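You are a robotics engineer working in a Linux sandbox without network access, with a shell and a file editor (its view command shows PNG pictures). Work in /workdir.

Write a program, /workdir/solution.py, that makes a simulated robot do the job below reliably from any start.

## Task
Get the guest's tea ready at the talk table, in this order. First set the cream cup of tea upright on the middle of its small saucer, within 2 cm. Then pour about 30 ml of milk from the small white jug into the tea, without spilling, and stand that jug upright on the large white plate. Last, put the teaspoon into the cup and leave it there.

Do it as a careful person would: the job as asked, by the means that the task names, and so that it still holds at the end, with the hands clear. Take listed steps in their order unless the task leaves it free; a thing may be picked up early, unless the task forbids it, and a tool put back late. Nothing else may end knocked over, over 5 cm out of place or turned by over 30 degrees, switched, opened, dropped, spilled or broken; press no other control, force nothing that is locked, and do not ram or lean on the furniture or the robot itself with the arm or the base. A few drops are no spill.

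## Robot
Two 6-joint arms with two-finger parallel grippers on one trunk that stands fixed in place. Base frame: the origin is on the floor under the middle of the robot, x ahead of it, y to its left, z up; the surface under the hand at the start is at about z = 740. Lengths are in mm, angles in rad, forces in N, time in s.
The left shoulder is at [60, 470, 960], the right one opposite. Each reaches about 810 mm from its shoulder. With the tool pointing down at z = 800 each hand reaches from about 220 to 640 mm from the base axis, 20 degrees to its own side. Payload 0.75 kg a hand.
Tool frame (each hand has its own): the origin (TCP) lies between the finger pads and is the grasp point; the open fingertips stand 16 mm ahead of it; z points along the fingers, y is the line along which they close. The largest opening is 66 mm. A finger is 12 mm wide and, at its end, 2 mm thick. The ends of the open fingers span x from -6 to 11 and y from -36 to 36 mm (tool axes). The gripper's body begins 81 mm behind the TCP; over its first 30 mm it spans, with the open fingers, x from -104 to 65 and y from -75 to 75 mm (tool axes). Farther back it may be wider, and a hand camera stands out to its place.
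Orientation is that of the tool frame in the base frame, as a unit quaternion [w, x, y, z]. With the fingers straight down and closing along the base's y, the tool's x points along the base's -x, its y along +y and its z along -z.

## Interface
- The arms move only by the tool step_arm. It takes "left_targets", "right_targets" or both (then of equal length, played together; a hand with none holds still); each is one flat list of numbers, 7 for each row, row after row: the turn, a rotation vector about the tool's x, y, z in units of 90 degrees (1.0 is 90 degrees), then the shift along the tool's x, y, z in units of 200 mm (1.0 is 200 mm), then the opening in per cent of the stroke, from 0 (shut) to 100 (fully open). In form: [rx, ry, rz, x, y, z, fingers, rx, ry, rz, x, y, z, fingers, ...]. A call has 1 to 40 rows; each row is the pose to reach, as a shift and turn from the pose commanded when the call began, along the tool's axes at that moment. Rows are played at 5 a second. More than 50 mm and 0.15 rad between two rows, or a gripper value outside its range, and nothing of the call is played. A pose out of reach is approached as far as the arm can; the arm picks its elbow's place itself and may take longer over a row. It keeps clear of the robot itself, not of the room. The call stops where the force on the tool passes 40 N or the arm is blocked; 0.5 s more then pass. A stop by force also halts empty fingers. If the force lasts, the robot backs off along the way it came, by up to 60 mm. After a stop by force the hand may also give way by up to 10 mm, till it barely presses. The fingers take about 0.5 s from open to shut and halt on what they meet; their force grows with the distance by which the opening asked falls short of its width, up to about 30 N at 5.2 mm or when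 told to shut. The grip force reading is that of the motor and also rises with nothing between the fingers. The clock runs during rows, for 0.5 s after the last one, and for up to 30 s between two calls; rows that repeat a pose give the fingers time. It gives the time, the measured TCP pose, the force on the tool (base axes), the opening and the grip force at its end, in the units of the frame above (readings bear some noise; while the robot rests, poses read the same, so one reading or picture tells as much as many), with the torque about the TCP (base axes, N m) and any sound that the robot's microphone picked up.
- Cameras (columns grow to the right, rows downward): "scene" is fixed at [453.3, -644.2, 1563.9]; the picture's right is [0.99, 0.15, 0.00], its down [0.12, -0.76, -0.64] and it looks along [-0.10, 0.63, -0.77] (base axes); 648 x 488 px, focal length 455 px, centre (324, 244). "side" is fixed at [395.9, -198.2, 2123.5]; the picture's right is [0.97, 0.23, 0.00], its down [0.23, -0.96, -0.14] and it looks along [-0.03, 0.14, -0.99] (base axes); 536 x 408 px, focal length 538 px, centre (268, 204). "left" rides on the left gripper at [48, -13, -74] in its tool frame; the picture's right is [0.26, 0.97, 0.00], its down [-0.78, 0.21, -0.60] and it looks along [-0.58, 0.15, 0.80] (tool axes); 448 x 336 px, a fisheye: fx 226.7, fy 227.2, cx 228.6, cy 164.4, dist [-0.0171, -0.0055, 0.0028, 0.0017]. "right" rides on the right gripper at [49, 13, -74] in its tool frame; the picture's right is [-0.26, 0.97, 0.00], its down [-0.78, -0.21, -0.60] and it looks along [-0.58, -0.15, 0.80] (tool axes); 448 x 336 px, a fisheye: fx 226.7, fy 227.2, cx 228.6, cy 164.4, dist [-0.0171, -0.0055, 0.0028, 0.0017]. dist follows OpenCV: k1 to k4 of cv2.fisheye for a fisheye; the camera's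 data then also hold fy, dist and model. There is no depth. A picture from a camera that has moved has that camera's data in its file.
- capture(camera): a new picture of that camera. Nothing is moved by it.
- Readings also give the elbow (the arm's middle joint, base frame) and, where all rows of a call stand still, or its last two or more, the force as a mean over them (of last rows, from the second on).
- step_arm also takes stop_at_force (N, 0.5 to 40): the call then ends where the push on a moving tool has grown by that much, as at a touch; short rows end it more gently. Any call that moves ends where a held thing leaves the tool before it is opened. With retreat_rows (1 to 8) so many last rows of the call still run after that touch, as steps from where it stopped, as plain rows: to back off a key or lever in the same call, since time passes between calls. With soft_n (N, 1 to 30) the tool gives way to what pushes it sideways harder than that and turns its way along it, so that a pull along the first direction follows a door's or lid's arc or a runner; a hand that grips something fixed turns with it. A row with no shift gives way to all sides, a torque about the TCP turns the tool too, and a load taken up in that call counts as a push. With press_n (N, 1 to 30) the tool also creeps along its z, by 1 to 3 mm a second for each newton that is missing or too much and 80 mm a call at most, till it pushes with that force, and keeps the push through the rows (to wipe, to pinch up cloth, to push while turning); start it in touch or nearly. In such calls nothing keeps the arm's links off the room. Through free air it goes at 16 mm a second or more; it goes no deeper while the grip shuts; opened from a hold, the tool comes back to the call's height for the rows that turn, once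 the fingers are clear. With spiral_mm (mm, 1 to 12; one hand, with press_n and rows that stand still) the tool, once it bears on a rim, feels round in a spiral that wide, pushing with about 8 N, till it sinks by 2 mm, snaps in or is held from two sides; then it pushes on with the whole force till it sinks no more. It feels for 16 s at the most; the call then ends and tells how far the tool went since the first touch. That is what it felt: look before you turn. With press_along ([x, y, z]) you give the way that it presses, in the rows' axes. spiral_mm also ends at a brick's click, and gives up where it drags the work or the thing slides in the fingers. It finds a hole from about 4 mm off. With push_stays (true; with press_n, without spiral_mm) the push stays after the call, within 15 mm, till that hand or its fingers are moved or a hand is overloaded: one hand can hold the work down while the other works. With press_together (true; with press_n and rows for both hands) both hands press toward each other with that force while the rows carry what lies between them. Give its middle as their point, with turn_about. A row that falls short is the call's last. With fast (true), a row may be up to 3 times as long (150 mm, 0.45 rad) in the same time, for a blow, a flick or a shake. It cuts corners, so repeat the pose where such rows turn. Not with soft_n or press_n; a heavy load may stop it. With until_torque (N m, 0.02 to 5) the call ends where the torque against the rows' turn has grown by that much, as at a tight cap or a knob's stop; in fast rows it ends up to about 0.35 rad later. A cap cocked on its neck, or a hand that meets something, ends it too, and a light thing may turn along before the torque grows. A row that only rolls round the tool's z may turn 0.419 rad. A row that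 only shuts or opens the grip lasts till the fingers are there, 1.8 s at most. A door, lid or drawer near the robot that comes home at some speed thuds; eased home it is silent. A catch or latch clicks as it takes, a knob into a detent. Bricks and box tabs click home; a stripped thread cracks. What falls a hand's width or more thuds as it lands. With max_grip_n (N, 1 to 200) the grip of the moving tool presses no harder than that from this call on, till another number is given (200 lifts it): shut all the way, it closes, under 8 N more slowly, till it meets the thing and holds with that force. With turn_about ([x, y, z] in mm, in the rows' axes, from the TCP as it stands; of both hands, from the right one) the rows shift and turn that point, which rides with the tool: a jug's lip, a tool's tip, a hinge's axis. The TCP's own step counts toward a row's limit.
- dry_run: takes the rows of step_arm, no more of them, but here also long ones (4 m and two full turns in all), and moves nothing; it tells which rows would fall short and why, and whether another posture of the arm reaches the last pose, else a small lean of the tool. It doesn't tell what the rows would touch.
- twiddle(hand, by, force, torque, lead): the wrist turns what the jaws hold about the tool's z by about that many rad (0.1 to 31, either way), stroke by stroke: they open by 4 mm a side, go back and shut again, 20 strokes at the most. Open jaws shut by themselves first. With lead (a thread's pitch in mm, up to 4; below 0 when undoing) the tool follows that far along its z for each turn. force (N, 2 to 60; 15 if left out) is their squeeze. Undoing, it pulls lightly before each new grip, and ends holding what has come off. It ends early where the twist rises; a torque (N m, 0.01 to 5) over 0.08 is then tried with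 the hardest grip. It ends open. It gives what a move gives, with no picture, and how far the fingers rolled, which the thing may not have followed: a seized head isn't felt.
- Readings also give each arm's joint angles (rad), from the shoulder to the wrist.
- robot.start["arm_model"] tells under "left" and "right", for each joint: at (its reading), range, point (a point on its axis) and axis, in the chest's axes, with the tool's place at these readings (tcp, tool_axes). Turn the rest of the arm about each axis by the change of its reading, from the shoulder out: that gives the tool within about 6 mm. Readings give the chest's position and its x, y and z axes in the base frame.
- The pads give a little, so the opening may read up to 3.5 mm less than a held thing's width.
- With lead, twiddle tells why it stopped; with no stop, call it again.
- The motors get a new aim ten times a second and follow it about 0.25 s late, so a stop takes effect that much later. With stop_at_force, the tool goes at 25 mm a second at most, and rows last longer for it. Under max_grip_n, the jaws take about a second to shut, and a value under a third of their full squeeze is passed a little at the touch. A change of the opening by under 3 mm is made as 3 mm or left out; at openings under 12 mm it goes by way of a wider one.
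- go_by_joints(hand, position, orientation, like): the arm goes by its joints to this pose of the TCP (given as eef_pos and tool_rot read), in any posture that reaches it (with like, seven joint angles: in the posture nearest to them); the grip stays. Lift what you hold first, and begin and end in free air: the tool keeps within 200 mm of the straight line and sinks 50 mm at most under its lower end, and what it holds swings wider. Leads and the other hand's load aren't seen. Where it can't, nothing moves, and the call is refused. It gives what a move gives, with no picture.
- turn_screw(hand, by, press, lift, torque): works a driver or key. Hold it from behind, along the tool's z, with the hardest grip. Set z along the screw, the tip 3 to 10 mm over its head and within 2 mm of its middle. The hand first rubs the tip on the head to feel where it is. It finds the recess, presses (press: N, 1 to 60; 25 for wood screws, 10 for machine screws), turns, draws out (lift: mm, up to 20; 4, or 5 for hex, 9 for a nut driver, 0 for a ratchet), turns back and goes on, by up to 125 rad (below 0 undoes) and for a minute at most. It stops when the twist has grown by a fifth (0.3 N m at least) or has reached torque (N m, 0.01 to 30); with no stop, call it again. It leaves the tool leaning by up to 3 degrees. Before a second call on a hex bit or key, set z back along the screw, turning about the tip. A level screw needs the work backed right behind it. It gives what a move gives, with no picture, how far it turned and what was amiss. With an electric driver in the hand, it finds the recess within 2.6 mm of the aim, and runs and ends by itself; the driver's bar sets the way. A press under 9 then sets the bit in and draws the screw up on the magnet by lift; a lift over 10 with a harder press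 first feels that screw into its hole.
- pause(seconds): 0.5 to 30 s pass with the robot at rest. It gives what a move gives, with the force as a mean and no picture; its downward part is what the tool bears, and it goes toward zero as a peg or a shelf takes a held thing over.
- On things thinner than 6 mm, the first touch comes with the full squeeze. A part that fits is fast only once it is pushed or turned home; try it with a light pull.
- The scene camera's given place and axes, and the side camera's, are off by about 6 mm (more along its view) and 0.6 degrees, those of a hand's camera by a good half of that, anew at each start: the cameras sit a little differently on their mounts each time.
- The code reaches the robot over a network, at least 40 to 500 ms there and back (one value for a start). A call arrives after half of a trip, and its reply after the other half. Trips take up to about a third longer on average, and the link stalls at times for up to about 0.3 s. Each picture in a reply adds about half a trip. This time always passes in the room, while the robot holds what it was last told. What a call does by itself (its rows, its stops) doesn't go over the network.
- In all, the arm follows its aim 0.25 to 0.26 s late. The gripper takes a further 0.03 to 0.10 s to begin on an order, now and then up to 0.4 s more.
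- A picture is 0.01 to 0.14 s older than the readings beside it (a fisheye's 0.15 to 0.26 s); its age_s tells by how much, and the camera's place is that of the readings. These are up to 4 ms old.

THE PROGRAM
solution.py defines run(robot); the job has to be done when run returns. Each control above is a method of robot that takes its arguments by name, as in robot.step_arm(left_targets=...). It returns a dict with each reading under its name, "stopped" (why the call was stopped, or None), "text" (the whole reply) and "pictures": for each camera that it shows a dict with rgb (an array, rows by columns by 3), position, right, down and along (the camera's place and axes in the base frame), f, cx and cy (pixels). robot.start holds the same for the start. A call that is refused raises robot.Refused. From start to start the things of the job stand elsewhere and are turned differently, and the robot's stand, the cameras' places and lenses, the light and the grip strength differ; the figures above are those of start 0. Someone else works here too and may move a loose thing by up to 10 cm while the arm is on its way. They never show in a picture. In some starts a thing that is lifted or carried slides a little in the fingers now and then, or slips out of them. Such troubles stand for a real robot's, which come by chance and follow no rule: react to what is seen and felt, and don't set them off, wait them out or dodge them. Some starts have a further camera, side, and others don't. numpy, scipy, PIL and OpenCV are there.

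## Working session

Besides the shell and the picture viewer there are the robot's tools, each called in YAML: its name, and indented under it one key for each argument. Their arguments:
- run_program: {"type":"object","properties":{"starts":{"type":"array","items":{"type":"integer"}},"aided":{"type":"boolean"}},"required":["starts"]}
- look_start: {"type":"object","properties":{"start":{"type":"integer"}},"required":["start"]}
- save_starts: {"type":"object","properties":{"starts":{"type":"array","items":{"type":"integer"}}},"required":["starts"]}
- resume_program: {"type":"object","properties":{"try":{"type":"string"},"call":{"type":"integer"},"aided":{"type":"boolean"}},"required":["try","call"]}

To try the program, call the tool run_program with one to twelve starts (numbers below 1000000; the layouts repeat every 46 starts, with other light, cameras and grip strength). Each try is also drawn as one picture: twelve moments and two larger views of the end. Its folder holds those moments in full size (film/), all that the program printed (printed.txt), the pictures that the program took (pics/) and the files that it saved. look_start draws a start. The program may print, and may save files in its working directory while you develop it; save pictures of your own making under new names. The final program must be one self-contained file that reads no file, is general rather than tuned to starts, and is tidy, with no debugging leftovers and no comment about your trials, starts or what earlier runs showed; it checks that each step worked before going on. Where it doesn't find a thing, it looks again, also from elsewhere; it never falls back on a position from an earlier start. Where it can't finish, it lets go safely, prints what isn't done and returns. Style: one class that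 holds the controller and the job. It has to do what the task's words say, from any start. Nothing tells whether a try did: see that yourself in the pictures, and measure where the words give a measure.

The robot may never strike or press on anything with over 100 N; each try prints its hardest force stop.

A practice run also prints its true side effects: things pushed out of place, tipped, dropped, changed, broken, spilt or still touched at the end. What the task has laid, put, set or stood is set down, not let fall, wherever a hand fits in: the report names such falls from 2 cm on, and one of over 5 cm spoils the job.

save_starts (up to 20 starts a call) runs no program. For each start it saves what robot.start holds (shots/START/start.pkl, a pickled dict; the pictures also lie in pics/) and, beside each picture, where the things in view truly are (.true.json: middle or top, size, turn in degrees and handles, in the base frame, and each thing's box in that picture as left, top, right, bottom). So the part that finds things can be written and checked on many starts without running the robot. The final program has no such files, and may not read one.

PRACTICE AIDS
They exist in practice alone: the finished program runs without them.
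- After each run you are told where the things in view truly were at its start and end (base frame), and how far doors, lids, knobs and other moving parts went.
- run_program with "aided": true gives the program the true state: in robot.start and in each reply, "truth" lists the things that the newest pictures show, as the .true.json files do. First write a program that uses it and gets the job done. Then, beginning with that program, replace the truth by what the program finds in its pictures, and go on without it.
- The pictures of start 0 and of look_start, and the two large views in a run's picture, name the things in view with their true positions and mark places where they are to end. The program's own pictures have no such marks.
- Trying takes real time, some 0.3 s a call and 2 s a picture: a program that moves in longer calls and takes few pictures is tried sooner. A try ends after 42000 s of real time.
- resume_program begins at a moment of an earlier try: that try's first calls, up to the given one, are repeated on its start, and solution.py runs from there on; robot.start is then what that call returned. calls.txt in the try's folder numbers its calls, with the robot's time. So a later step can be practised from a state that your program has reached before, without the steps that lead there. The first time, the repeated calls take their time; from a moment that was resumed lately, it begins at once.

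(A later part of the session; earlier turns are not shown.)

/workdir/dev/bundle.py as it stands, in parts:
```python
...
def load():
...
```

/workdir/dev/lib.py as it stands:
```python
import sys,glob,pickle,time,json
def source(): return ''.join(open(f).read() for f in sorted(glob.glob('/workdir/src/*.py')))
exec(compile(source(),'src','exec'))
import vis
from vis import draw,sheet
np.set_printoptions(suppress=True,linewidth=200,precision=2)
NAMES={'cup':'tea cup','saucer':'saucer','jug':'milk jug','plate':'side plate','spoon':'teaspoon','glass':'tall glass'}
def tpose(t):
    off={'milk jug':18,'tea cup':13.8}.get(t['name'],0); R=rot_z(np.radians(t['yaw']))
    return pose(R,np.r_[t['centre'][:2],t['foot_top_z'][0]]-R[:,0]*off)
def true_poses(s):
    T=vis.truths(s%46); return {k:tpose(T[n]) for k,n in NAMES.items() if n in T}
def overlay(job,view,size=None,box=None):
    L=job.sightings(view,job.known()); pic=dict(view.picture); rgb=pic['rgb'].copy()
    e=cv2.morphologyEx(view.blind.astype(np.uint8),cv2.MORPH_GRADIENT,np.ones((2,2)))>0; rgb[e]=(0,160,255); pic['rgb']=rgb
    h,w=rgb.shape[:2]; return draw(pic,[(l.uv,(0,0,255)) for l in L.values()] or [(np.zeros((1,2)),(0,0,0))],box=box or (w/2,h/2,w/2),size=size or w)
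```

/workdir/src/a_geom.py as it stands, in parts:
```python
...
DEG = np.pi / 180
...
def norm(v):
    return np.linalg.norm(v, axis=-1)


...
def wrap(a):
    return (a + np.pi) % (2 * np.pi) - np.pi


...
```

run_program:
  starts: [63,64,65,67,68,7]
  aided: true

```text
start 63: the program ran to its end; ended at 807 s after 335 calls; force stops 0; side effects: none; picture: runs/031_start63/film.png
truly, at the start (base frame, mm): tea cup middle [506.0, 143.0, 777.0], turned -90.0 degrees; saucer middle [514.0, -56.0, 751.0], turned -35.0 degrees; milk jug middle [627.0, -331.0, 790.0], turned 2.0 degrees; side plate middle [411.0, -262.0, 750.0], turned 88.0 degrees; teaspoon middle [362.0, -1.0, 747.0], turned -107.0 degrees; mixed whites fan deck cover middle [407.0, 365.0, 747.0], turned to 0.0 degrees (shut 0.0, open 360.0); salt colour leaf middle [407.0, 365.0, 747.0], turned to 0.0 degrees (shut 0.0, open 360.0); snow colour leaf middle [407.0, 365.0, 746.0], turned to 0.0 degrees (shut 0.0, open 360.0); chalk colour leaf middle [407.0, 365.0, 744.0], turned to 0.0 degrees (shut 0.0, open 360.0); almond colour leaf middle [407.0, 365.0, 743.0], turned to 0.0 degrees (shut 0.0, open 360.0); oat milk colour leaf middle [407.0, 365.0, 742.0], turned to 0.0 degrees (shut 0.0, open 360.0); mixed whites fan deck middle [407.0, 365.0, 745.0], turned -180.0 degrees; paper colour leaf middle [524.0, 301.0, 743.0], turned to 0.0 degrees (shut 0.0, open 360.0); dove colour leaf middle [536.0, 288.0, 742.0], turned to 0.0 degrees (shut 0.0, open 360.0); cool whites fan deck cover middle [517.0, 318.0, 743.0], turned to 0.0 degrees (shut 0.0, open 360.0); mist colour leaf middle [550.0, 278.0, 742.0], turned to 0.0 degrees (shut 0.0, open 360.0)
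truly, at the end (base frame, mm): tea cup middle [505.0, -63.0, 782.0], turned -136.0 degrees; saucer middle [514.0, -56.0, 751.0], turned -35.0 degrees; milk jug middle [420.0, -279.0, 796.0], turned -24.0 degrees; side plate middle [411.0, -262.0, 750.0], turned 88.0 degrees; teaspoon middle [526.0, -37.0, 801.0], turned -132.0 degrees; flyer middle [373.0, -613.0, 760.0], its own corners [[322.0, -507.0, 760.0], [319.0, -717.0, 760.0], [424.0, -719.0, 760.0], [427.0, -509.0, 760.0]], 100% lying open; flyer middle [385.0, -616.0, 760.0], its own corners [[330.0, -512.0, 760.0], [335.0, -722.0, 760.0], [440.0, -720.0, 760.0], [435.0, -510.0, 760.0]], 100% lying open; banded flyer bundle middle [367.0, -612.0, 750.0], turned -89.0 degrees; linen colour leaf middle [379.0, 493.0, 742.0], turned to -0.0 degrees (shut 0.0, open 360.0); oat milk colour leaf middle [372.0, 476.0, 741.0], turned to -0.0 degrees (shut 0.0, open 360.0); butter colour leaf middle [392.0, 508.0, 742.0], turned to -0.0 degrees (shut 0.0, open 360.0); ivory colour leaf middle [370.0, 457.0, 741.0], turned to -0.0 degrees (shut 0.0, open 360.0); almond colour leaf middle [411.0, 519.0, 742.0], turned to -0.0 degrees (shut 0.0, open 360.0); shell colour leaf middle [433.0, 523.0, 742.0], turned to -0.0 degrees (shut 0.0, open 360.0); paint pot lid middle [561.0, -731.0, 969.0], turned -96.0 degrees; pearl colour leaf middle [456.0, 518.0, 743.0], turned to 0.0 degrees (shut 0.0, open 360.0)
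truly, parts that move: mixed whites fan deck cover turns from 0 (shut) to 360 (open) degrees: 0 at the start, 0 to 0 on the way, 0 at the end; salt colour leaf turns from 0 (shut) to 360 (open) degrees: 0 at the start, 0 to 0 on the way, 0 at the end; snow colour leaf turns from 0 (shut) to 360 (open) degrees: 0 at the start, 0 to 0 on the way, -0 at the end; chalk colour leaf turns from 0 (shut) to 360 (open) degrees: 0 at the start, 0 to 0 on the way, 0 at the end; almond colour leaf turns from 0 (shut) to 360 (open) degrees: 0 at the start, 0 to 0 on the way, -0 at the end; oat milk colour leaf turns from 0 (shut) to 360 (open) degrees: 0 at the start, 0 to 0 on the way, -0 at the end; paper colour leaf turns from 0 (shut) to 360 (open) degrees: 0 at the start, 0 to 0 on the way, 0 at the end; dove colour leaf turns from 0 (shut) to 360 (open) degrees: 0 at the start, 0 to 0 on the way, 0 at the end
Not done, as the jug is no longer on its plate: leave all in its place.
poured 28.5 real 2015s cpu 142s

start 64: the program ran to its end; ended at 656 s after 336 calls; force stops 0; side effects: none; picture: runs/031_start64/film.png
truly, at the start (base frame, mm): tea cup middle [455.0, 132.0, 777.0], turned -90.0 degrees; saucer middle [426.0, -61.0, 751.0], turned 0.0 degrees; milk jug middle [562.0, -224.0, 790.0], turned -158.0 degrees; side plate middle [348.0, -308.0, 750.0], turned 111.0 degrees; teaspoon middle [278.0, -70.0, 747.0], turned -75.0 degrees; tall glass middle [696.0, -136.0, 815.0], turned -90.0 degrees
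truly, at the end (base frame, mm): tea cup middle [440.0, -67.0, 782.0], turned -15.0 degrees; saucer middle [426.0, -61.0, 751.0], turned 0.0 degrees; milk jug middle [367.0, -306.0, 796.0], turned -1.0 degrees; side plate middle [348.0, -308.0, 750.0], turned 111.0 degrees; teaspoon middle [422.0, -37.0, 805.0], turned -75.0 degrees; flyer middle [323.0, -563.0, 760.0], its own corners [[272.0, -457.0, 760.0], [269.0, -667.0, 760.0], [374.0, -669.0, 760.0], [377.0, -459.0, 760.0]], 100% lying open; flyer middle [335.0, -566.0, 760.0], its own corners [[280.0, -462.0, 760.0], [285.0, -672.0, 760.0], [390.0, -670.0, 760.0], [385.0, -460.0, 760.0]], 100% lying open; banded flyer bundle middle [317.0, -562.0, 750.0], turned -90.0 degrees; oat milk colour leaf middle [322.0, 526.0, 741.0], turned to -0.0 degrees (shut 0.0, open 360.0); linen colour leaf middle [329.0, 543.0, 742.0], turned to -0.0 degrees (shut 0.0, open 360.0); ivory colour leaf middle [320.0, 507.0, 741.0], turned to -0.0 degrees (shut 0.0, open 360.0); butter colour leaf middle [342.0, 558.0, 742.0], turned to -0.0 degrees (shut 0.0, open 360.0); paint pot lid middle [511.0, -681.0, 969.0], turned -96.0 degrees; paint pot lid middle [463.0, -757.0, 969.0], turned -110.0 degrees; almond colour leaf middle [361.0, 569.0, 742.0], turned to -0.0 degrees (shut 0.0, open 360.0); paint pot middle [511.0, -681.0, 937.0], turned -96.0 degrees
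truly, parts that move: oat milk colour leaf turns from 0 (shut) to 360 (open) degrees: -0 at the start, -0 to -0 on the way, -0 at the end; linen colour leaf turns from 0 (shut) to 360 (open) degrees: -0 at the start, -0 to -0 on the way, -0 at the end; ivory colour leaf turns from 0 (shut) to 360 (open) degrees: -0 at the start, -0 to -0 on the way, -0 at the end; butter colour leaf turns from 0 (shut) to 360 (open) degrees: -0 at the start, -0 to -0 on the way, -0 at the end; almond colour leaf turns from 0 (shut) to 360 (open) degrees: -0 at the start, -0 to -0 on the way, -0 at the end; shell colour leaf turns from 0 (shut) to 360 (open) degrees: -0 at the start, -0 to -0 on the way, -0 at the end; pearl colour leaf turns from 0 (shut) to 360 (open) degrees: 0 at the start, 0 to 0 on the way, 0 at the end; mixed whites fan deck cover turns from 0 (shut) to 360 (open) degrees: 0 at the start, 0 to 0 on the way, 0 at the end
poured 33.6 real 1752s cpu 133s

start 65: the program ran to its end; ended at 956 s after 470 calls; force stops 0; side effects: none; picture: runs/031_start65/film.png
truly, at the start (base frame, mm): tea cup middle [313.0, 208.0, 777.0], turned -90.0 degrees; saucer middle [477.0, 145.0, 751.0], turned 179.0 degrees; milk jug middle [461.0, -186.0, 790.0], turned -83.0 degrees; side plate middle [292.0, -219.0, 750.0], turned 2.0 degrees; teaspoon middle [266.0, 17.0, 747.0], turned -49.0 degrees; dove colour leaf middle [436.0, 388.0, 742.0], turned to 0.0 degrees (shut 0.0, open 360.0); paper colour leaf middle [425.0, 401.0, 743.0], turned to 0.0 degrees (shut 0.0, open 360.0); mist colour leaf middle [450.0, 378.0, 742.0], turned to 0.0 degrees (shut 0.0, open 360.0); cool whites fan deck cover middle [417.0, 418.0, 743.0], turned to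 0.0 degrees (shut 0.0, open 360.0); salt colour leaf middle [466.0, 373.0, 742.0], turned to 0.0 degrees (shut 0.0, open 360.0); cool whites fan deck middle [417.0, 418.0, 743.0], turned -165.0 degrees; cloud colour leaf middle [484.0, 372.0, 741.0], turned to 0.0 degrees (shut 0.0, open 360.0); frost colour leaf middle [500.0, 376.0, 741.0], turned to -0.0 degrees (shut 0.0, open 360.0); mixed whites fan deck cover middle [307.0, 465.0, 747.0], turned to 0.0 degrees (shut 0.0, open 360.0); salt colour leaf middle [307.0, 464.0, 747.0], turned to 0.0 degrees (shut 0.0, open 360.0); snow colour leaf middle [307.0, 464.0, 746.0], turned to 0.0 degrees (shut 0.0, open 360.0)
truly, at the end (base frame, mm): tea cup middle [465.0, 139.0, 782.0], turned -164.0 degrees; saucer middle [477.0, 145.0, 751.0], turned 179.0 degrees; milk jug middle [277.0, -221.0, 796.0], turned -167.0 degrees; side plate middle [292.0, -219.0, 750.0], turned 2.0 degrees; teaspoon middle [465.0, 120.0, 805.0], turned 61.0 degrees; paint pot lid middle [413.0, -707.0, 969.0], turned -110.0 degrees; paint pot lid middle [461.0, -631.0, 969.0], turned -96.0 degrees; paint pot middle [413.0, -707.0, 937.0], turned -110.0 degrees; paint pot middle [461.0, -631.0, 937.0], turned -96.0 degrees; paint pot lid middle [436.0, -672.0, 889.0], turned -109.0 degrees; paint pot lid middle [390.0, -743.0, 889.0], turned -98.0 degrees; paint pot lid middle [479.0, -601.0, 889.0], turned -92.0 degrees; flyer middle [273.0, -513.0, 760.0], its own corners [[222.0, -407.0, 760.0], [219.0, -617.0, 760.0], [324.0, -619.0, 760.0], [327.0, -409.0, 760.0]], 100% lying open; flyer middle [285.0, -516.0, 760.0], its own corners [[230.0, -412.0, 760.0], [235.0, -622.0, 760.0], [340.0, -620.0, 760.0], [335.0, -410.0, 760.0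]], 100% lying open; paint pot middle [436.0, -672.0, 858.0], turned -109.0 degrees; banded flyer bundle middle [267.0, -512.0, 750.0], turned -90.0 degrees
truly, parts that move: dove colour leaf turns from 0 (shut) to 360 (open) degrees: 0 at the start, 0 to 0 on the way, 0 at the end; paper colour leaf turns from 0 (shut) to 360 (open) degrees: 0 at the start, 0 to 0 on the way, 0 at the end; mist colour leaf turns from 0 (shut) to 360 (open) degrees: 0 at the start, 0 to 0 on the way, 0 at the end; cool whites fan deck cover turns from 0 (shut) to 360 (open) degrees: 0 at the start, 0 to 0 on the way, 0 at the end; salt colour leaf turns from 0 (shut) to 360 (open) degrees: 0 at the start, 0 to 0 on the way, 0 at the end; cloud colour leaf turns from 0 (shut) to 360 (open) degrees: 0 at the start, 0 to 0 on the way, 0 at the end; frost colour leaf turns from 0 (shut) to 360 (open) degrees: -0 at the start, -0 to -0 on the way, -0 at the end; mixed whites fan deck cover turns from 0 (shut) to 360 (open) degrees: 0 at the start, 0 to 0 on the way, 0 at the end
poured 29.0 real 2296s cpu 176s

start 67: the program ran to its end; ended at 682 s after 341 calls; force stops 0; side effects: none; picture: runs/031_start67/film.png
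truly, at the start (base frame, mm): tea cup middle [493.0, 136.0, 777.0], turned -90.0 degrees; saucer middle [479.0, -62.0, 751.0], turned 86.0 degrees; milk jug middle [623.0, -250.0, 790.0], turned -103.0 degrees; side plate middle [431.0, -318.0, 750.0], turned 159.0 degrees; teaspoon middle [336.0, -16.0, 747.0], turned -71.0 degrees; mixed whites fan deck cover middle [407.0, 365.0, 747.0], turned to 0.0 degrees (shut 0.0, open 360.0); salt colour leaf middle [407.0, 365.0, 747.0], turned to 0.0 degrees (shut 0.0, open 360.0); snow colour leaf middle [407.0, 365.0, 746.0], turned to 0.0 degrees (shut 0.0, open 360.0); chalk colour leaf middle [407.0, 365.0, 744.0], turned to 0.0 degrees (shut 0.0, open 360.0); almond colour leaf middle [407.0, 365.0, 743.0], turned to 0.0 degrees (shut 0.0, open 360.0); oat milk colour leaf middle [407.0, 365.0, 742.0], turned to 0.0 degrees (shut 0.0, open 360.0); paper colour leaf middle [524.0, 301.0, 743.0], turned to 0.0 degrees (shut 0.0, open 360.0); dove colour leaf middle [536.0, 288.0, 742.0], turned to 0.0 degrees (shut 0.0, open 360.0); cool whites fan deck cover middle [517.0, 318.0, 743.0], turned to 0.0 degrees (shut 0.0, open 360.0); mist colour leaf middle [550.0, 278.0, 742.0], turned to 0.0 degrees (shut 0.0, open 360.0); salt colour leaf middle [566.0, 273.0, 742.0], turned to 0.0 degrees (shut 0.0, open 360.0)
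truly, at the end (base frame, mm): tea cup middle [467.0, -66.0, 782.0], turned -164.0 degrees; saucer middle [479.0, -62.0, 751.0], turned 86.0 degrees; milk jug middle [437.0, -333.0, 796.0], turned -74.0 degrees; side plate middle [431.0, -318.0, 750.0], turned 159.0 degrees; teaspoon middle [479.0, -36.0, 805.0], turned -90.0 degrees; flyer middle [373.0, -613.0, 760.0], its own corners [[322.0, -507.0, 760.0], [319.0, -717.0, 760.0], [424.0, -719.0, 760.0], [427.0, -509.0, 760.0]], 100% lying open; flyer middle [385.0, -616.0, 760.0], its own corners [[330.0, -512.0, 760.0], [335.0, -722.0, 760.0], [440.0, -720.0, 760.0], [435.0, -510.0, 760.0]], 100% lying open; banded flyer bundle middle [367.0, -612.0, 750.0], turned -89.0 degrees; linen colour leaf middle [379.0, 493.0, 742.0], turned to -0.0 degrees (shut 0.0, open 360.0); oat milk colour leaf middle [372.0, 476.0, 741.0], turned to -0.0 degrees (shut 0.0, open 360.0); butter colour leaf middle [392.0, 508.0, 742.0], turned to -0.0 degrees (shut 0.0, open 360.0); ivory colour leaf middle [370.0, 457.0, 741.0], turned to -0.0 degrees (shut 0.0, open 360.0); almond colour leaf middle [411.0, 519.0, 742.0], turned to -0.0 degrees (shut 0.0, open 360.0); shell colour leaf middle [433.0, 523.0, 742.0], turned to -0.0 degrees (shut 0.0, open 360.0); pearl colour leaf middle [456.0, 518.0, 743.0], turned to 0.0 degrees (shut 0.0, open 360.0); paint pot lid middle [561.0, -731.0, 969.0], turned -96.0 degrees
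truly, parts that move: mixed whites fan deck cover turns from 0 (shut) to 360 (open) degrees: 0 at the start, 0 to 0 on the way, 0 at the end; salt colour leaf turns from 0 (shut) to 360 (open) degrees: 0 at the start, 0 to 0 on the way, 0 at the end; snow colour leaf turns from 0 (shut) to 360 (open) degrees: 0 at the start, 0 to 0 on the way, 0 at the end; chalk colour leaf turns from 0 (shut) to 360 (open) degrees: 0 at the start, 0 to 0 on the way, 0 at the end; almond colour leaf turns from 0 (shut) to 360 (open) degrees: 0 at the start, 0 to 0 on the way, -0 at the end; oat milk colour leaf turns from 0 (shut) to 360 (open) degrees: 0 at the start, 0 to 0 on the way, -0 at the end; paper colour leaf turns from 0 (shut) to 360 (open) degrees: 0 at the start, 0 to 0 on the way, 0 at the end; dove colour leaf turns from 0 (shut) to 360 (open) degrees: 0 at the start, 0 to 0 on the way, 0 at the end
poured 29.9 real 1749s cpu 157s

start 68: the program ran to its end; ended at 1056 s after 516 calls; force stops 0; side effects: none; picture: runs/031_start68/film.png
truly, at the start (base frame, mm): tea cup middle [353.0, 183.0, 777.0], turned -90.0 degrees; saucer middle [582.0, 43.0, 751.0], turned -176.0 degrees; milk jug middle [548.0, -209.0, 790.0], turned 162.0 degrees; side plate middle [334.0, -229.0, 750.0], turned -92.0 degrees; teaspoon middle [299.0, 7.0, 747.0], turned 121.0 degrees; dove colour leaf middle [486.0, 388.0, 742.0], turned to 0.0 degrees (shut 0.0, open 360.0); paper colour leaf middle [474.0, 401.0, 743.0], turned to 0.0 degrees (shut 0.0, open 360.0); mist colour leaf middle [500.0, 378.0, 742.0], turned to 0.0 degrees (shut 0.0, open 360.0); mixed whites fan deck cover middle [357.0, 465.0, 747.0], turned to 0.0 degrees (shut 0.0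, open 360.0); cool whites fan deck cover middle [467.0, 418.0, 743.0], turned to 0.0 degrees (shut 0.0, open 360.0); cool whites fan deck middle [467.0, 418.0, 743.0], turned -165.0 degrees; salt colour leaf middle [516.0, 373.0, 742.0], turned to 0.0 degrees (shut 0.0, open 360.0); mixed whites fan deck middle [357.0, 465.0, 745.0], turned -180.0 degrees; cloud colour leaf middle [533.0, 372.0, 741.0], turned to 0.0 degrees (shut 0.0, open 360.0); frost colour leaf middle [550.0, 377.0, 741.0], turned to -0.0 degrees (shut 0.0, open 360.0); snow colour leaf middle [565.0, 385.0, 741.0], turned to -0.0 degrees (shut 0.0, open 360.0)
truly, at the end (base frame, mm): tea cup middle [596.0, 43.0, 782.0], turned 0.0 degrees; saucer middle [582.0, 43.0, 751.0], turned -176.0 degrees; milk jug middle [332.0, -243.0, 796.0], turned -103.0 degrees; side plate middle [334.0, -229.0, 750.0], turned -92.0 degrees; teaspoon middle [588.0, 16.0, 805.0], turned 106.0 degrees; paint pot lid middle [463.0, -707.0, 969.0], turned -110.0 degrees; paint pot lid middle [511.0, -631.0, 969.0], turned -96.0 degrees; paint pot middle [463.0, -707.0, 937.0], turned -110.0 degrees; flyer middle [323.0, -513.0, 760.0], its own corners [[272.0, -407.0, 760.0], [269.0, -617.0, 760.0], [374.0, -619.0, 760.0], [377.0, -409.0, 760.0]], 100% lying open; flyer middle [335.0, -516.0, 760.0], its own corners [[280.0, -412.0, 760.0], [285.0, -622.0, 760.0], [390.0, -620.0, 760.0], [385.0, -410.0, 760.0]], 100% lying open; paint pot middle [511.0, -631.0, 937.0], turned -96.0 degrees; banded flyer bundle middle [317.0, -512.0, 750.0], turned -89.0 degrees; paint pot lid middle [486.0, -672.0, 889.0], turned -109.0 degrees; paint pot lid middle [440.0, -743.0, 889.0], turned -98.0 degrees; ivory colour leaf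 middle [320.0, 557.0, 741.0], turned to -0.0 degrees (shut 0.0, open 360.0); oat milk colour leaf middle [322.0, 576.0, 741.0], turned to -0.0 degrees (shut 0.0, open 360.0)
truly, parts that move: dove colour leaf turns from 0 (shut) to 360 (open) degrees: 0 at the start, 0 to 0 on the way, 0 at the end; paper colour leaf turns from 0 (shut) to 360 (open) degrees: 0 at the start, 0 to 0 on the way, 0 at the end; mist colour leaf turns from 0 (shut) to 360 (open) degrees: 0 at the start, 0 to 0 on the way, 0 at the end; mixed whites fan deck cover turns from 0 (shut) to 360 (open) degrees: 0 at the start, 0 to 0 on the way, 0 at the end; cool whites fan deck cover turns from 0 (shut) to 360 (open) degrees: 0 at the start, 0 to 0 on the way, 0 at the end; salt colour leaf turns from 0 (shut) to 360 (open) degrees: 0 at the start, 0 to 0 on the way, 0 at the end; cloud colour leaf turns from 0 (shut) to 360 (open) degrees: 0 at the start, 0 to 0 on the way, 0 at the end; frost colour leaf turns from 0 (shut) to 360 (open) degrees: -0 at the start, -0 to -0 on the way, 0 at the end
HITCH 356 the right arm stopped: stopped in row 8 (right hand): the held thing left the tool; the commanded pose is now the measured one
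poured 27.3 real 2293s cpu 237s

start 7: the program ran to its end; ended at 950 s after 436 calls; force stops 0; side effects: none; picture: runs/031_start7/film.png
truly, at the start (base frame, mm): tea cup middle [491.0, 135.0, 777.0], turned -90.0 degrees; saucer middle [611.0, -60.0, 751.0], turned 114.0 degrees; milk jug middle [602.0, -242.0, 790.0], turned 172.0 degrees; side plate middle [387.0, -261.0, 750.0], turned 103.0 degrees; teaspoon middle [336.0, -24.0, 747.0], turned -86.0 degrees; dove colour leaf middle [536.0, 338.0, 742.0], turned to 0.0 degrees (shut 0.0, open 360.0); mist colour leaf middle [550.0, 328.0, 742.0], turned to 0.0 degrees (shut 0.0, open 360.0); paper colour leaf middle [524.0, 351.0, 743.0], turned to 0.0 degrees (shut 0.0, open 360.0); salt colour leaf middle [407.0, 414.0, 747.0], turned to 0.0 degrees (shut 0.0, open 360.0); mixed whites fan deck cover middle [407.0, 415.0, 747.0], turned to 0.0 degrees (shut 0.0, open 360.0); snow colour leaf middle [407.0, 414.0, 746.0], turned to 0.0 degrees (shut 0.0, open 360.0); chalk colour leaf middle [407.0, 414.0, 744.0], turned to 0.0 degrees (shut 0.0, open 360.0); salt colour leaf middle [566.0, 323.0, 742.0], turned to 0.0 degrees (shut 0.0, open 360.0); almond colour leaf middle [407.0, 414.0, 743.0], turned to 0.0 degrees (shut 0.0, open 360.0); cool whites fan deck cover middle [517.0, 368.0, 743.0], turned to 0.0 degrees (shut 0.0, open 360.0); oat milk colour leaf middle [407.0, 414.0, 742.0], turned to 0.0 degrees (shut 0.0, open 360.0)
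truly, at the end (base frame, mm): tea cup middle [609.0, -72.0, 782.0], turned -104.0 degrees; saucer middle [611.0, -60.0, 751.0], turned 114.0 degrees; milk jug middle [404.0, -250.0, 796.0], turned 31.0 degrees; side plate middle [387.0, -261.0, 750.0], turned 103.0 degrees; teaspoon middle [628.0, -29.0, 809.0], turned -120.0 degrees; flyer middle [373.0, -563.0, 760.0], its own corners [[322.0, -457.0, 760.0], [319.0, -667.0, 760.0], [424.0, -669.0, 760.0], [427.0, -459.0, 760.0]], 100% lying open; flyer middle [385.0, -566.0, 760.0], its own corners [[330.0, -462.0, 760.0], [335.0, -672.0, 760.0], [440.0, -670.0, 760.0], [435.0, -460.0, 760.0]], 100% lying open; banded flyer bundle middle [367.0, -562.0, 750.0], turned -90.0 degrees; oat milk colour leaf middle [372.0, 526.0, 741.0], turned to -0.0 degrees (shut 0.0, open 360.0); linen colour leaf middle [379.0, 543.0, 742.0], turned to -0.0 degrees (shut 0.0, open 360.0); ivory colour leaf middle [370.0, 507.0, 741.0], turned to -0.0 degrees (shut 0.0, open 360.0); butter colour leaf middle [392.0, 558.0, 742.0], turned to -0.0 degrees (shut 0.0, open 360.0); almond colour leaf middle [411.0, 569.0, 742.0], turned to -0.0 degrees (shut 0.0, open 360.0); paint pot lid middle [513.0, -757.0, 969.0], turned -110.0 degrees; paint pot lid middle [561.0, -681.0, 969.0], turned -96.0 degrees; paint pot middle [513.0, -757.0, 937.0], turned -110.0 degrees
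truly, parts that move: dove colour leaf turns from 0 (shut) to 360 (open) degrees: 0 at the start, 0 to 0 on the way, 0 at the end; mist colour leaf turns from 0 (shut) to 360 (open) degrees: 0 at the start, 0 to 0 on the way, 0 at the end; paper colour leaf turns from 0 (shut) to 360 (open) degrees: 0 at the start, 0 to 0 on the way, 0 at the end; salt colour leaf turns from 0 (shut) to 360 (open) degrees: 0 at the start, 0 to 0 on the way, 0 at the end; mixed whites fan deck cover turns from 0 (shut) to 360 (open) degrees: 0 at the start, 0 to 0 on the way, 0 at the end; snow colour leaf turns from 0 (shut) to 360 (open) degrees: 0 at the start, 0 to 0 on the way, 0 at the end; chalk colour leaf turns from 0 (shut) to 360 (open) degrees: 0 at the start, 0 to 0 on the way, 0 at the end; salt colour leaf turns from 0 (shut) to 360 (open) degrees: 0 at the start, 0 to 0 on the way, 0 at the end
poured 28.8 real 2203s cpu 256s
```

```bash
cd /workdir; for s in 63 64 65 67 68 7; do echo "== $s"; grep -E "PICK|CARRY|HITCH|FORGET|VANTAGE|TEA|SOUND|REACH" runs/031_start$s/trace.txt | sed -E 's/ sector.* (pitch[0-9]+).* risk/ \1 r/; s/CARRY ([a-z]+) .*risk/C r/; s/TEA [0-9.]+ ml([-0-9.]+) tilt([0-9.]+).*/T\1@\2/; s/PICK/\nP/' | cut -c1-60 | tr '\n' ' ' | fold -w 220; echo; done; awk '/CARRY jug \[ 4/{f=1} /PICK spoon/{f=0} f' runs/031_start63/trace.txt | grep -v " side " | cut -c1-150 | tail -12
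```

```text
== 63
4  P cup left pitch70 r0 31 C r0 55  P cup right pitch50 r0 80 C r0 114  P jug right pitch80 r21 142 C r21 174 T0.0@34.1 183 T0.9@41.8 192 T0.6@45.7 201 T0.5@50.1 210 T18.6@53.3 219 T28.5@55.9 233 C r0 265  P spoon right
 pitch80 r0 288 C r0 294 C r0 
== 64
4  P cup left pitch50 r0 31 C r0 103  P jug right pitch55 r0 131 C r0 195 T0.0@35.3 204 T0.7@41.9 213 T-0.6@46.6 222 T-1.3@50.5 231 T17.4@52.1 240 T33.6@56.8 250 C r0 282  P spoon right pitch90 r0 304 C r0 
== 65
15  P cup left pitch80 r0 36 C r0 86  P jug right pitch70 r0 116 C r0 191  P jug left pitch50 r0 217 C r0 266 T0.0@33.5 275 T0.9@40.9 284 T9.5@46.1 293 T23.3@48.9 302 T29.0@49.3 313 C r0 361  P jug right pitch55 r0 384 C
 r0 416  P spoon left pitch80 r0 437 C r0 
== 67
4  P cup left pitch50 r21 31 C r50 79  P jug right pitch55 r3 113 C r4 132  P jug right pitch60 r0 158 C r3 191 T0.0@34.1 200 T-0.4@41.0 209 T-0.6@45.9 218 T-0.1@50.0 227 T8.7@54.0 236 T29.9@58.0 247 C r0 287  P spoon ri
ght pitch80 r0 309 C r0 
== 68
4  P cup left pitch50 r28 26 C r26 74  P jug right pitch60 r19 103 C r18 177  P jug left pitch50 r18 212 C r48 251 T0.0@33.7 262 T1.7@41.1 271 T2.8@45.8 280 T4.0@50.2 289 T20.0@53.0 298 T27.3@54.8 309 C r0 334  P jug rig
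ht pitch50 r0 355 HITCH the right arm stopped: stopped in row 8 (right han 362  P jug right pitch55 r0 384 C r1 440  P spoon left pitch90 r0 465 C r0 
== 7
4  P cup left pitch80 r38 33 C r39 68  P cup right pitch45 r40 96 C r51 132  P jug right pitch60 r129 156 C r90 188  P jug right pitch55 r89 216 C r122 259 T0.0@34.5 268 T0.1@41.8 277 T0.7@45.4 286 T1.1@50.0 297 T12.3@54
.8 306 T28.8@57.1 324 C r7 373  P spoon right pitch90 r0 404 C r0 
233 CARRY jug [ 408.7 -263.4  774.9] risk0
237 right check_hold cup52 sau43 jug55 pla73 | jug [ 499.6 -221.6  829.1] y-30 t0.4 | d[-1.4 -3.6  0.1] y-29 t0 w4.1
239 scene check_hold cup68 sau57 jug67 pla65 spo64 gla78 | jug [ 500.3 -221.   829.5] y-30 t0.4 | d[-1.7 -3.   0.5] y-29 t0 
245 right check_hold cup61 sau46 jug56 pla58 | jug [ 421.7 -271.8  823.6] y-30 t0.5 | d[-2.3 -1.8 -0.4] y-29 t0 w4.1
247 scene check_hold cup69 sau56 jug70 pla75 spo64 gla78 | jug [ 421.4 -271.9  823.6] y-30 t0.5 | d[-2.6 -1.9 -0.4] y-29 t0 
254 right check_hold cup63 sau55 jug57 pla57 | jug [ 421.9 -271.5  803. ] y-30 t0.3 | d[-2.1 -2.5 -0. ] y-29 t0 w4.1
257 right check_hold cup63 sau56 jug59 pla57 | jug [ 425.  -272.   796.3] y-30 t0.1 | d[-2.  -2.   0.3] y-29 t0 w4.1
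262 right set_down cup56 sau54 jug60 pla62 gla28 | jug [ 424.6 -272.2  795.8] y-30 t0.3 | d[-2.4 -2.2 -0.2] y-29 t0 w65.9
265 scene confirm cup68 sau55 jug75 pla77 spo64 gla78 | jug [ 424.4 -272.1  795.9] y-30 t0.4 | d[-2.6 -2.1 -0.1] y-29 t0 
```

```bash
cd /workdir/dev; export OMP_NUM_THREADS=1; cat > m3.py <<'E'
from lib import *
# m3.py RUN: every change of a thing's true place while it is not held
for d in sorted(glob.glob('/workdir/runs/'+sys.argv[1]+'*')):
    try: L=pickle.load(open(d+'/log.pkl','rb'))
    except FileNotFoundError: continue
    last={}; out=[]
    for i,e in enumerate(L):
        held=[n for n,h in e['belief'][1].items() if h and n in NAMES] if 'belief' in e else None
        if held is None and i: continue
        for n in held or []: last.pop(n,None)
        for t in e['r'].get('truth') or []:
            n=next((k for k,v in NAMES.items() if v==t['name']),None)
            if not n or n in (held or []): continue
            c=np.array(t['centre'])
            if n in last and (norm(c-last[n][0])>2.5 or abs(wrap((t['yaw']-last[n][1])*DEG))>3*DEG): out.append(f"{n} {last[n][2]}-{i}({e.get('tag')}) {norm(c-last[n][0]):.0f}mm {wrap((t['yaw']-last[n][1])*DEG)/DEG:.0f}deg")
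            last[n]=(c,t['yaw'],i)
    print(d[14:],'; '.join(out))
E
python3 m3.py 031; python3 m3.py 030; sed -n '/^265 PICK/,$p' ../runs/031_start63/trace.txt | cut -c1-140
```

```text
031_start63 jug 316-325(add_spoon) 11mm 5deg
031_start64 
031_start65 glass 341-341(check_hold) 495mm 0deg; glass 341-343(check_hold) 495mm 0deg; glass 343-343(check_hold) 495mm 0deg; glass 343-345(check_hold) 495mm 0deg; glass 345-345(check_hold) 495mm 0deg; glass 345-349(check_hold) 495mm 0deg; glass 349-349(check_hold) 495mm 0deg; glass 349-352(check_hold) 495mm 0deg; glass 352-352(check_hold) 495mm 0deg; glass 352-357(set_down) 495mm 0deg; glass 392-427(confirm) 495mm 0deg; glass 427-427(confirm) 495mm 0deg; glass 427-430(pick) 495mm 0deg; glass 430-435(check_hold) 495mm 0deg
031_start67 
031_start68 jug 353-362(confirm) 20mm -24deg
031_start7 
030_start11 
030_start13 glass 103-103(confirm) 495mm 0deg; glass 103-106(pick) 495mm 0deg; glass 106-106(pick) 495mm 0deg; glass 106-112(check_hold) 495mm 0deg; glass 112-112(check_hold) 495mm 0deg; glass 112-114(check_hold) 495mm 0deg; glass 114-114(check_hold) 495mm 0deg; glass 114-116(check_hold) 495mm 0deg; glass 116-116(check_hold) 495mm 0deg; glass 116-120(check_hold) 495mm 0deg
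030_start15 spoon 68-71(pick) 96mm 3deg
030_start2 
030_start5 
030_start7 
265 PICK spoon right sector180 az180 pitch80 xz-0.2 risk0
269 right confirm cup64 sau66 spo76 | spoon [362.1  -2.4 747. ] y-108 t0.0 | d[ 1.1 -1.4 -0. ] y-107 t5 w65.9
274 right confirm cup71 sau62 spo72 | spoon [362.1  -2.4 747. ] y-108 t0.0 | d[ 1.1 -1.4 -0. ] y-107 t5 w23.7
281 right pick cup59 sau71 spo62 | spoon [362.   -2.5 747. ] y-108 t0.0 | d[ 1.  -1.5 -0. ] y-107 t5 w23.7
286 right check_hold cup69 sau67 spo79 | spoon [367.9  -2.5 767.9] y-107 t8.0 | d[ 1.9 -1.5 -5.1] y-108 t5 w6.7
288 scene confirm cup74 sau56 jug74 pla76 spo44 gla78 | spoon [367.7  -2.6 768.7] y-107 t8.2 | d[ 1.7 -1.6 -4.3] y-108 t5 
288 CARRY spoon [542.9 -56.3 889.4] risk0
292 right check_hold cup60 sau44 spo76 | spoon [388.7 -12.5 912.2] y-119 t6.1 | d[-1.3 -3.5  6.2] y-118 t9 w6.7
294 scene confirm cup71 sau56 jug77 pla76 gla78 | spoon [388.7 -12.5 912.2] y-119 t6.1 | d[-1.3 -3.5  6.2] y-118 t9 
294 CARRY spoon [529.4 -32.9 889.4] risk0
298 right check_hold cup65 sau14 spo75 | spoon [433.4 -22.1 905.8] y-120 t21.0 | d[-3.6 -9.1  2.8] y-119 t26 w6.7
302 right check_hold cup62 spo67 | spoon [464.7 -29.9 903.2] y-120 t32.7 | d[-4.3 -9.9  0.2] y-119 t38 w6.7
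306 right check_hold cup55 spo71 | spoon [477.2 -33.3 892.1] y-121 t33.4 | d[ -4.8 -11.3  -1.9] y-120 t44 w6.7
310 right check_hold cup70 spo74 | spoon [500.  -38.  887.8] y-122 t31.3 | d[ -4.  -11.   -3.2] y-120 t51 w6.7
314 right check_hold spo75 | spoon [526.7 -37.1 885.5] y-121 t36.5 | d[-2.3 -8.1 -3.5] y-121 t62 w6.7
316 scene confirm cup60 sau57 jug58 pla72 spo11 gla79 | spoon [527.1 -36.8 886.3] y-121 t36.6 | d[-1.9 -7.8 -3.7] y-120 t62 
325 right add_spoon spo36 | spoon [526.3 -38.2 805.5] y-120 t52.0 | d[ 0.3 -1.2  4.5] y-132 t46 w65.9
327 scene add_spoon cup66 sau55 pla60 spo9 gla78 | spoon [526.3 -38.2 805.5] y-120 t52.0 | d[ 0.3 -1.2  4.5] y-132 t46 
329 side add_spoon cup54 sau16 pla65 spo70 gla74 | spoon [526.7 -39.8 805.4] y-131 t54.3 | d[ 0.7 -2.8  4.4] y-132 t46 
333 scene confirm cup64 sau55 jug27 pla81 gla78 | spoon [526.7 -39.8 805.4] y-131 t54.3 | d[ 0.7 -2.8  4.4] y-132 t46 
333 FOUND ['scene'] [0.76] jug [ 416.7 -281.   795.8] y-25 t0.3 | d[-3.3 -2.  -0.2] y-24 t0
335 side confirm cup75 sau26 jug73 pla72 spo69 gla74 | spoon [526.1 -40.4 805.4] y-131 t53.4 | d[ 0.1 -3.4  4.4] y-132 t46 
```

```bash
cd /workdir && wc -l src/*.py
```

```text
  121 src/a_geom.py
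  180 src/b_vision.py
  102 src/c_shapes.py
  200 src/d_arm.py
  111 src/d_grips.py
  329 src/e_estimate.py
  115 src/e_find.py
  198 src/f_motion.py
  161 src/g_plan.py
  306 src/h_job.py
 1823 total
```

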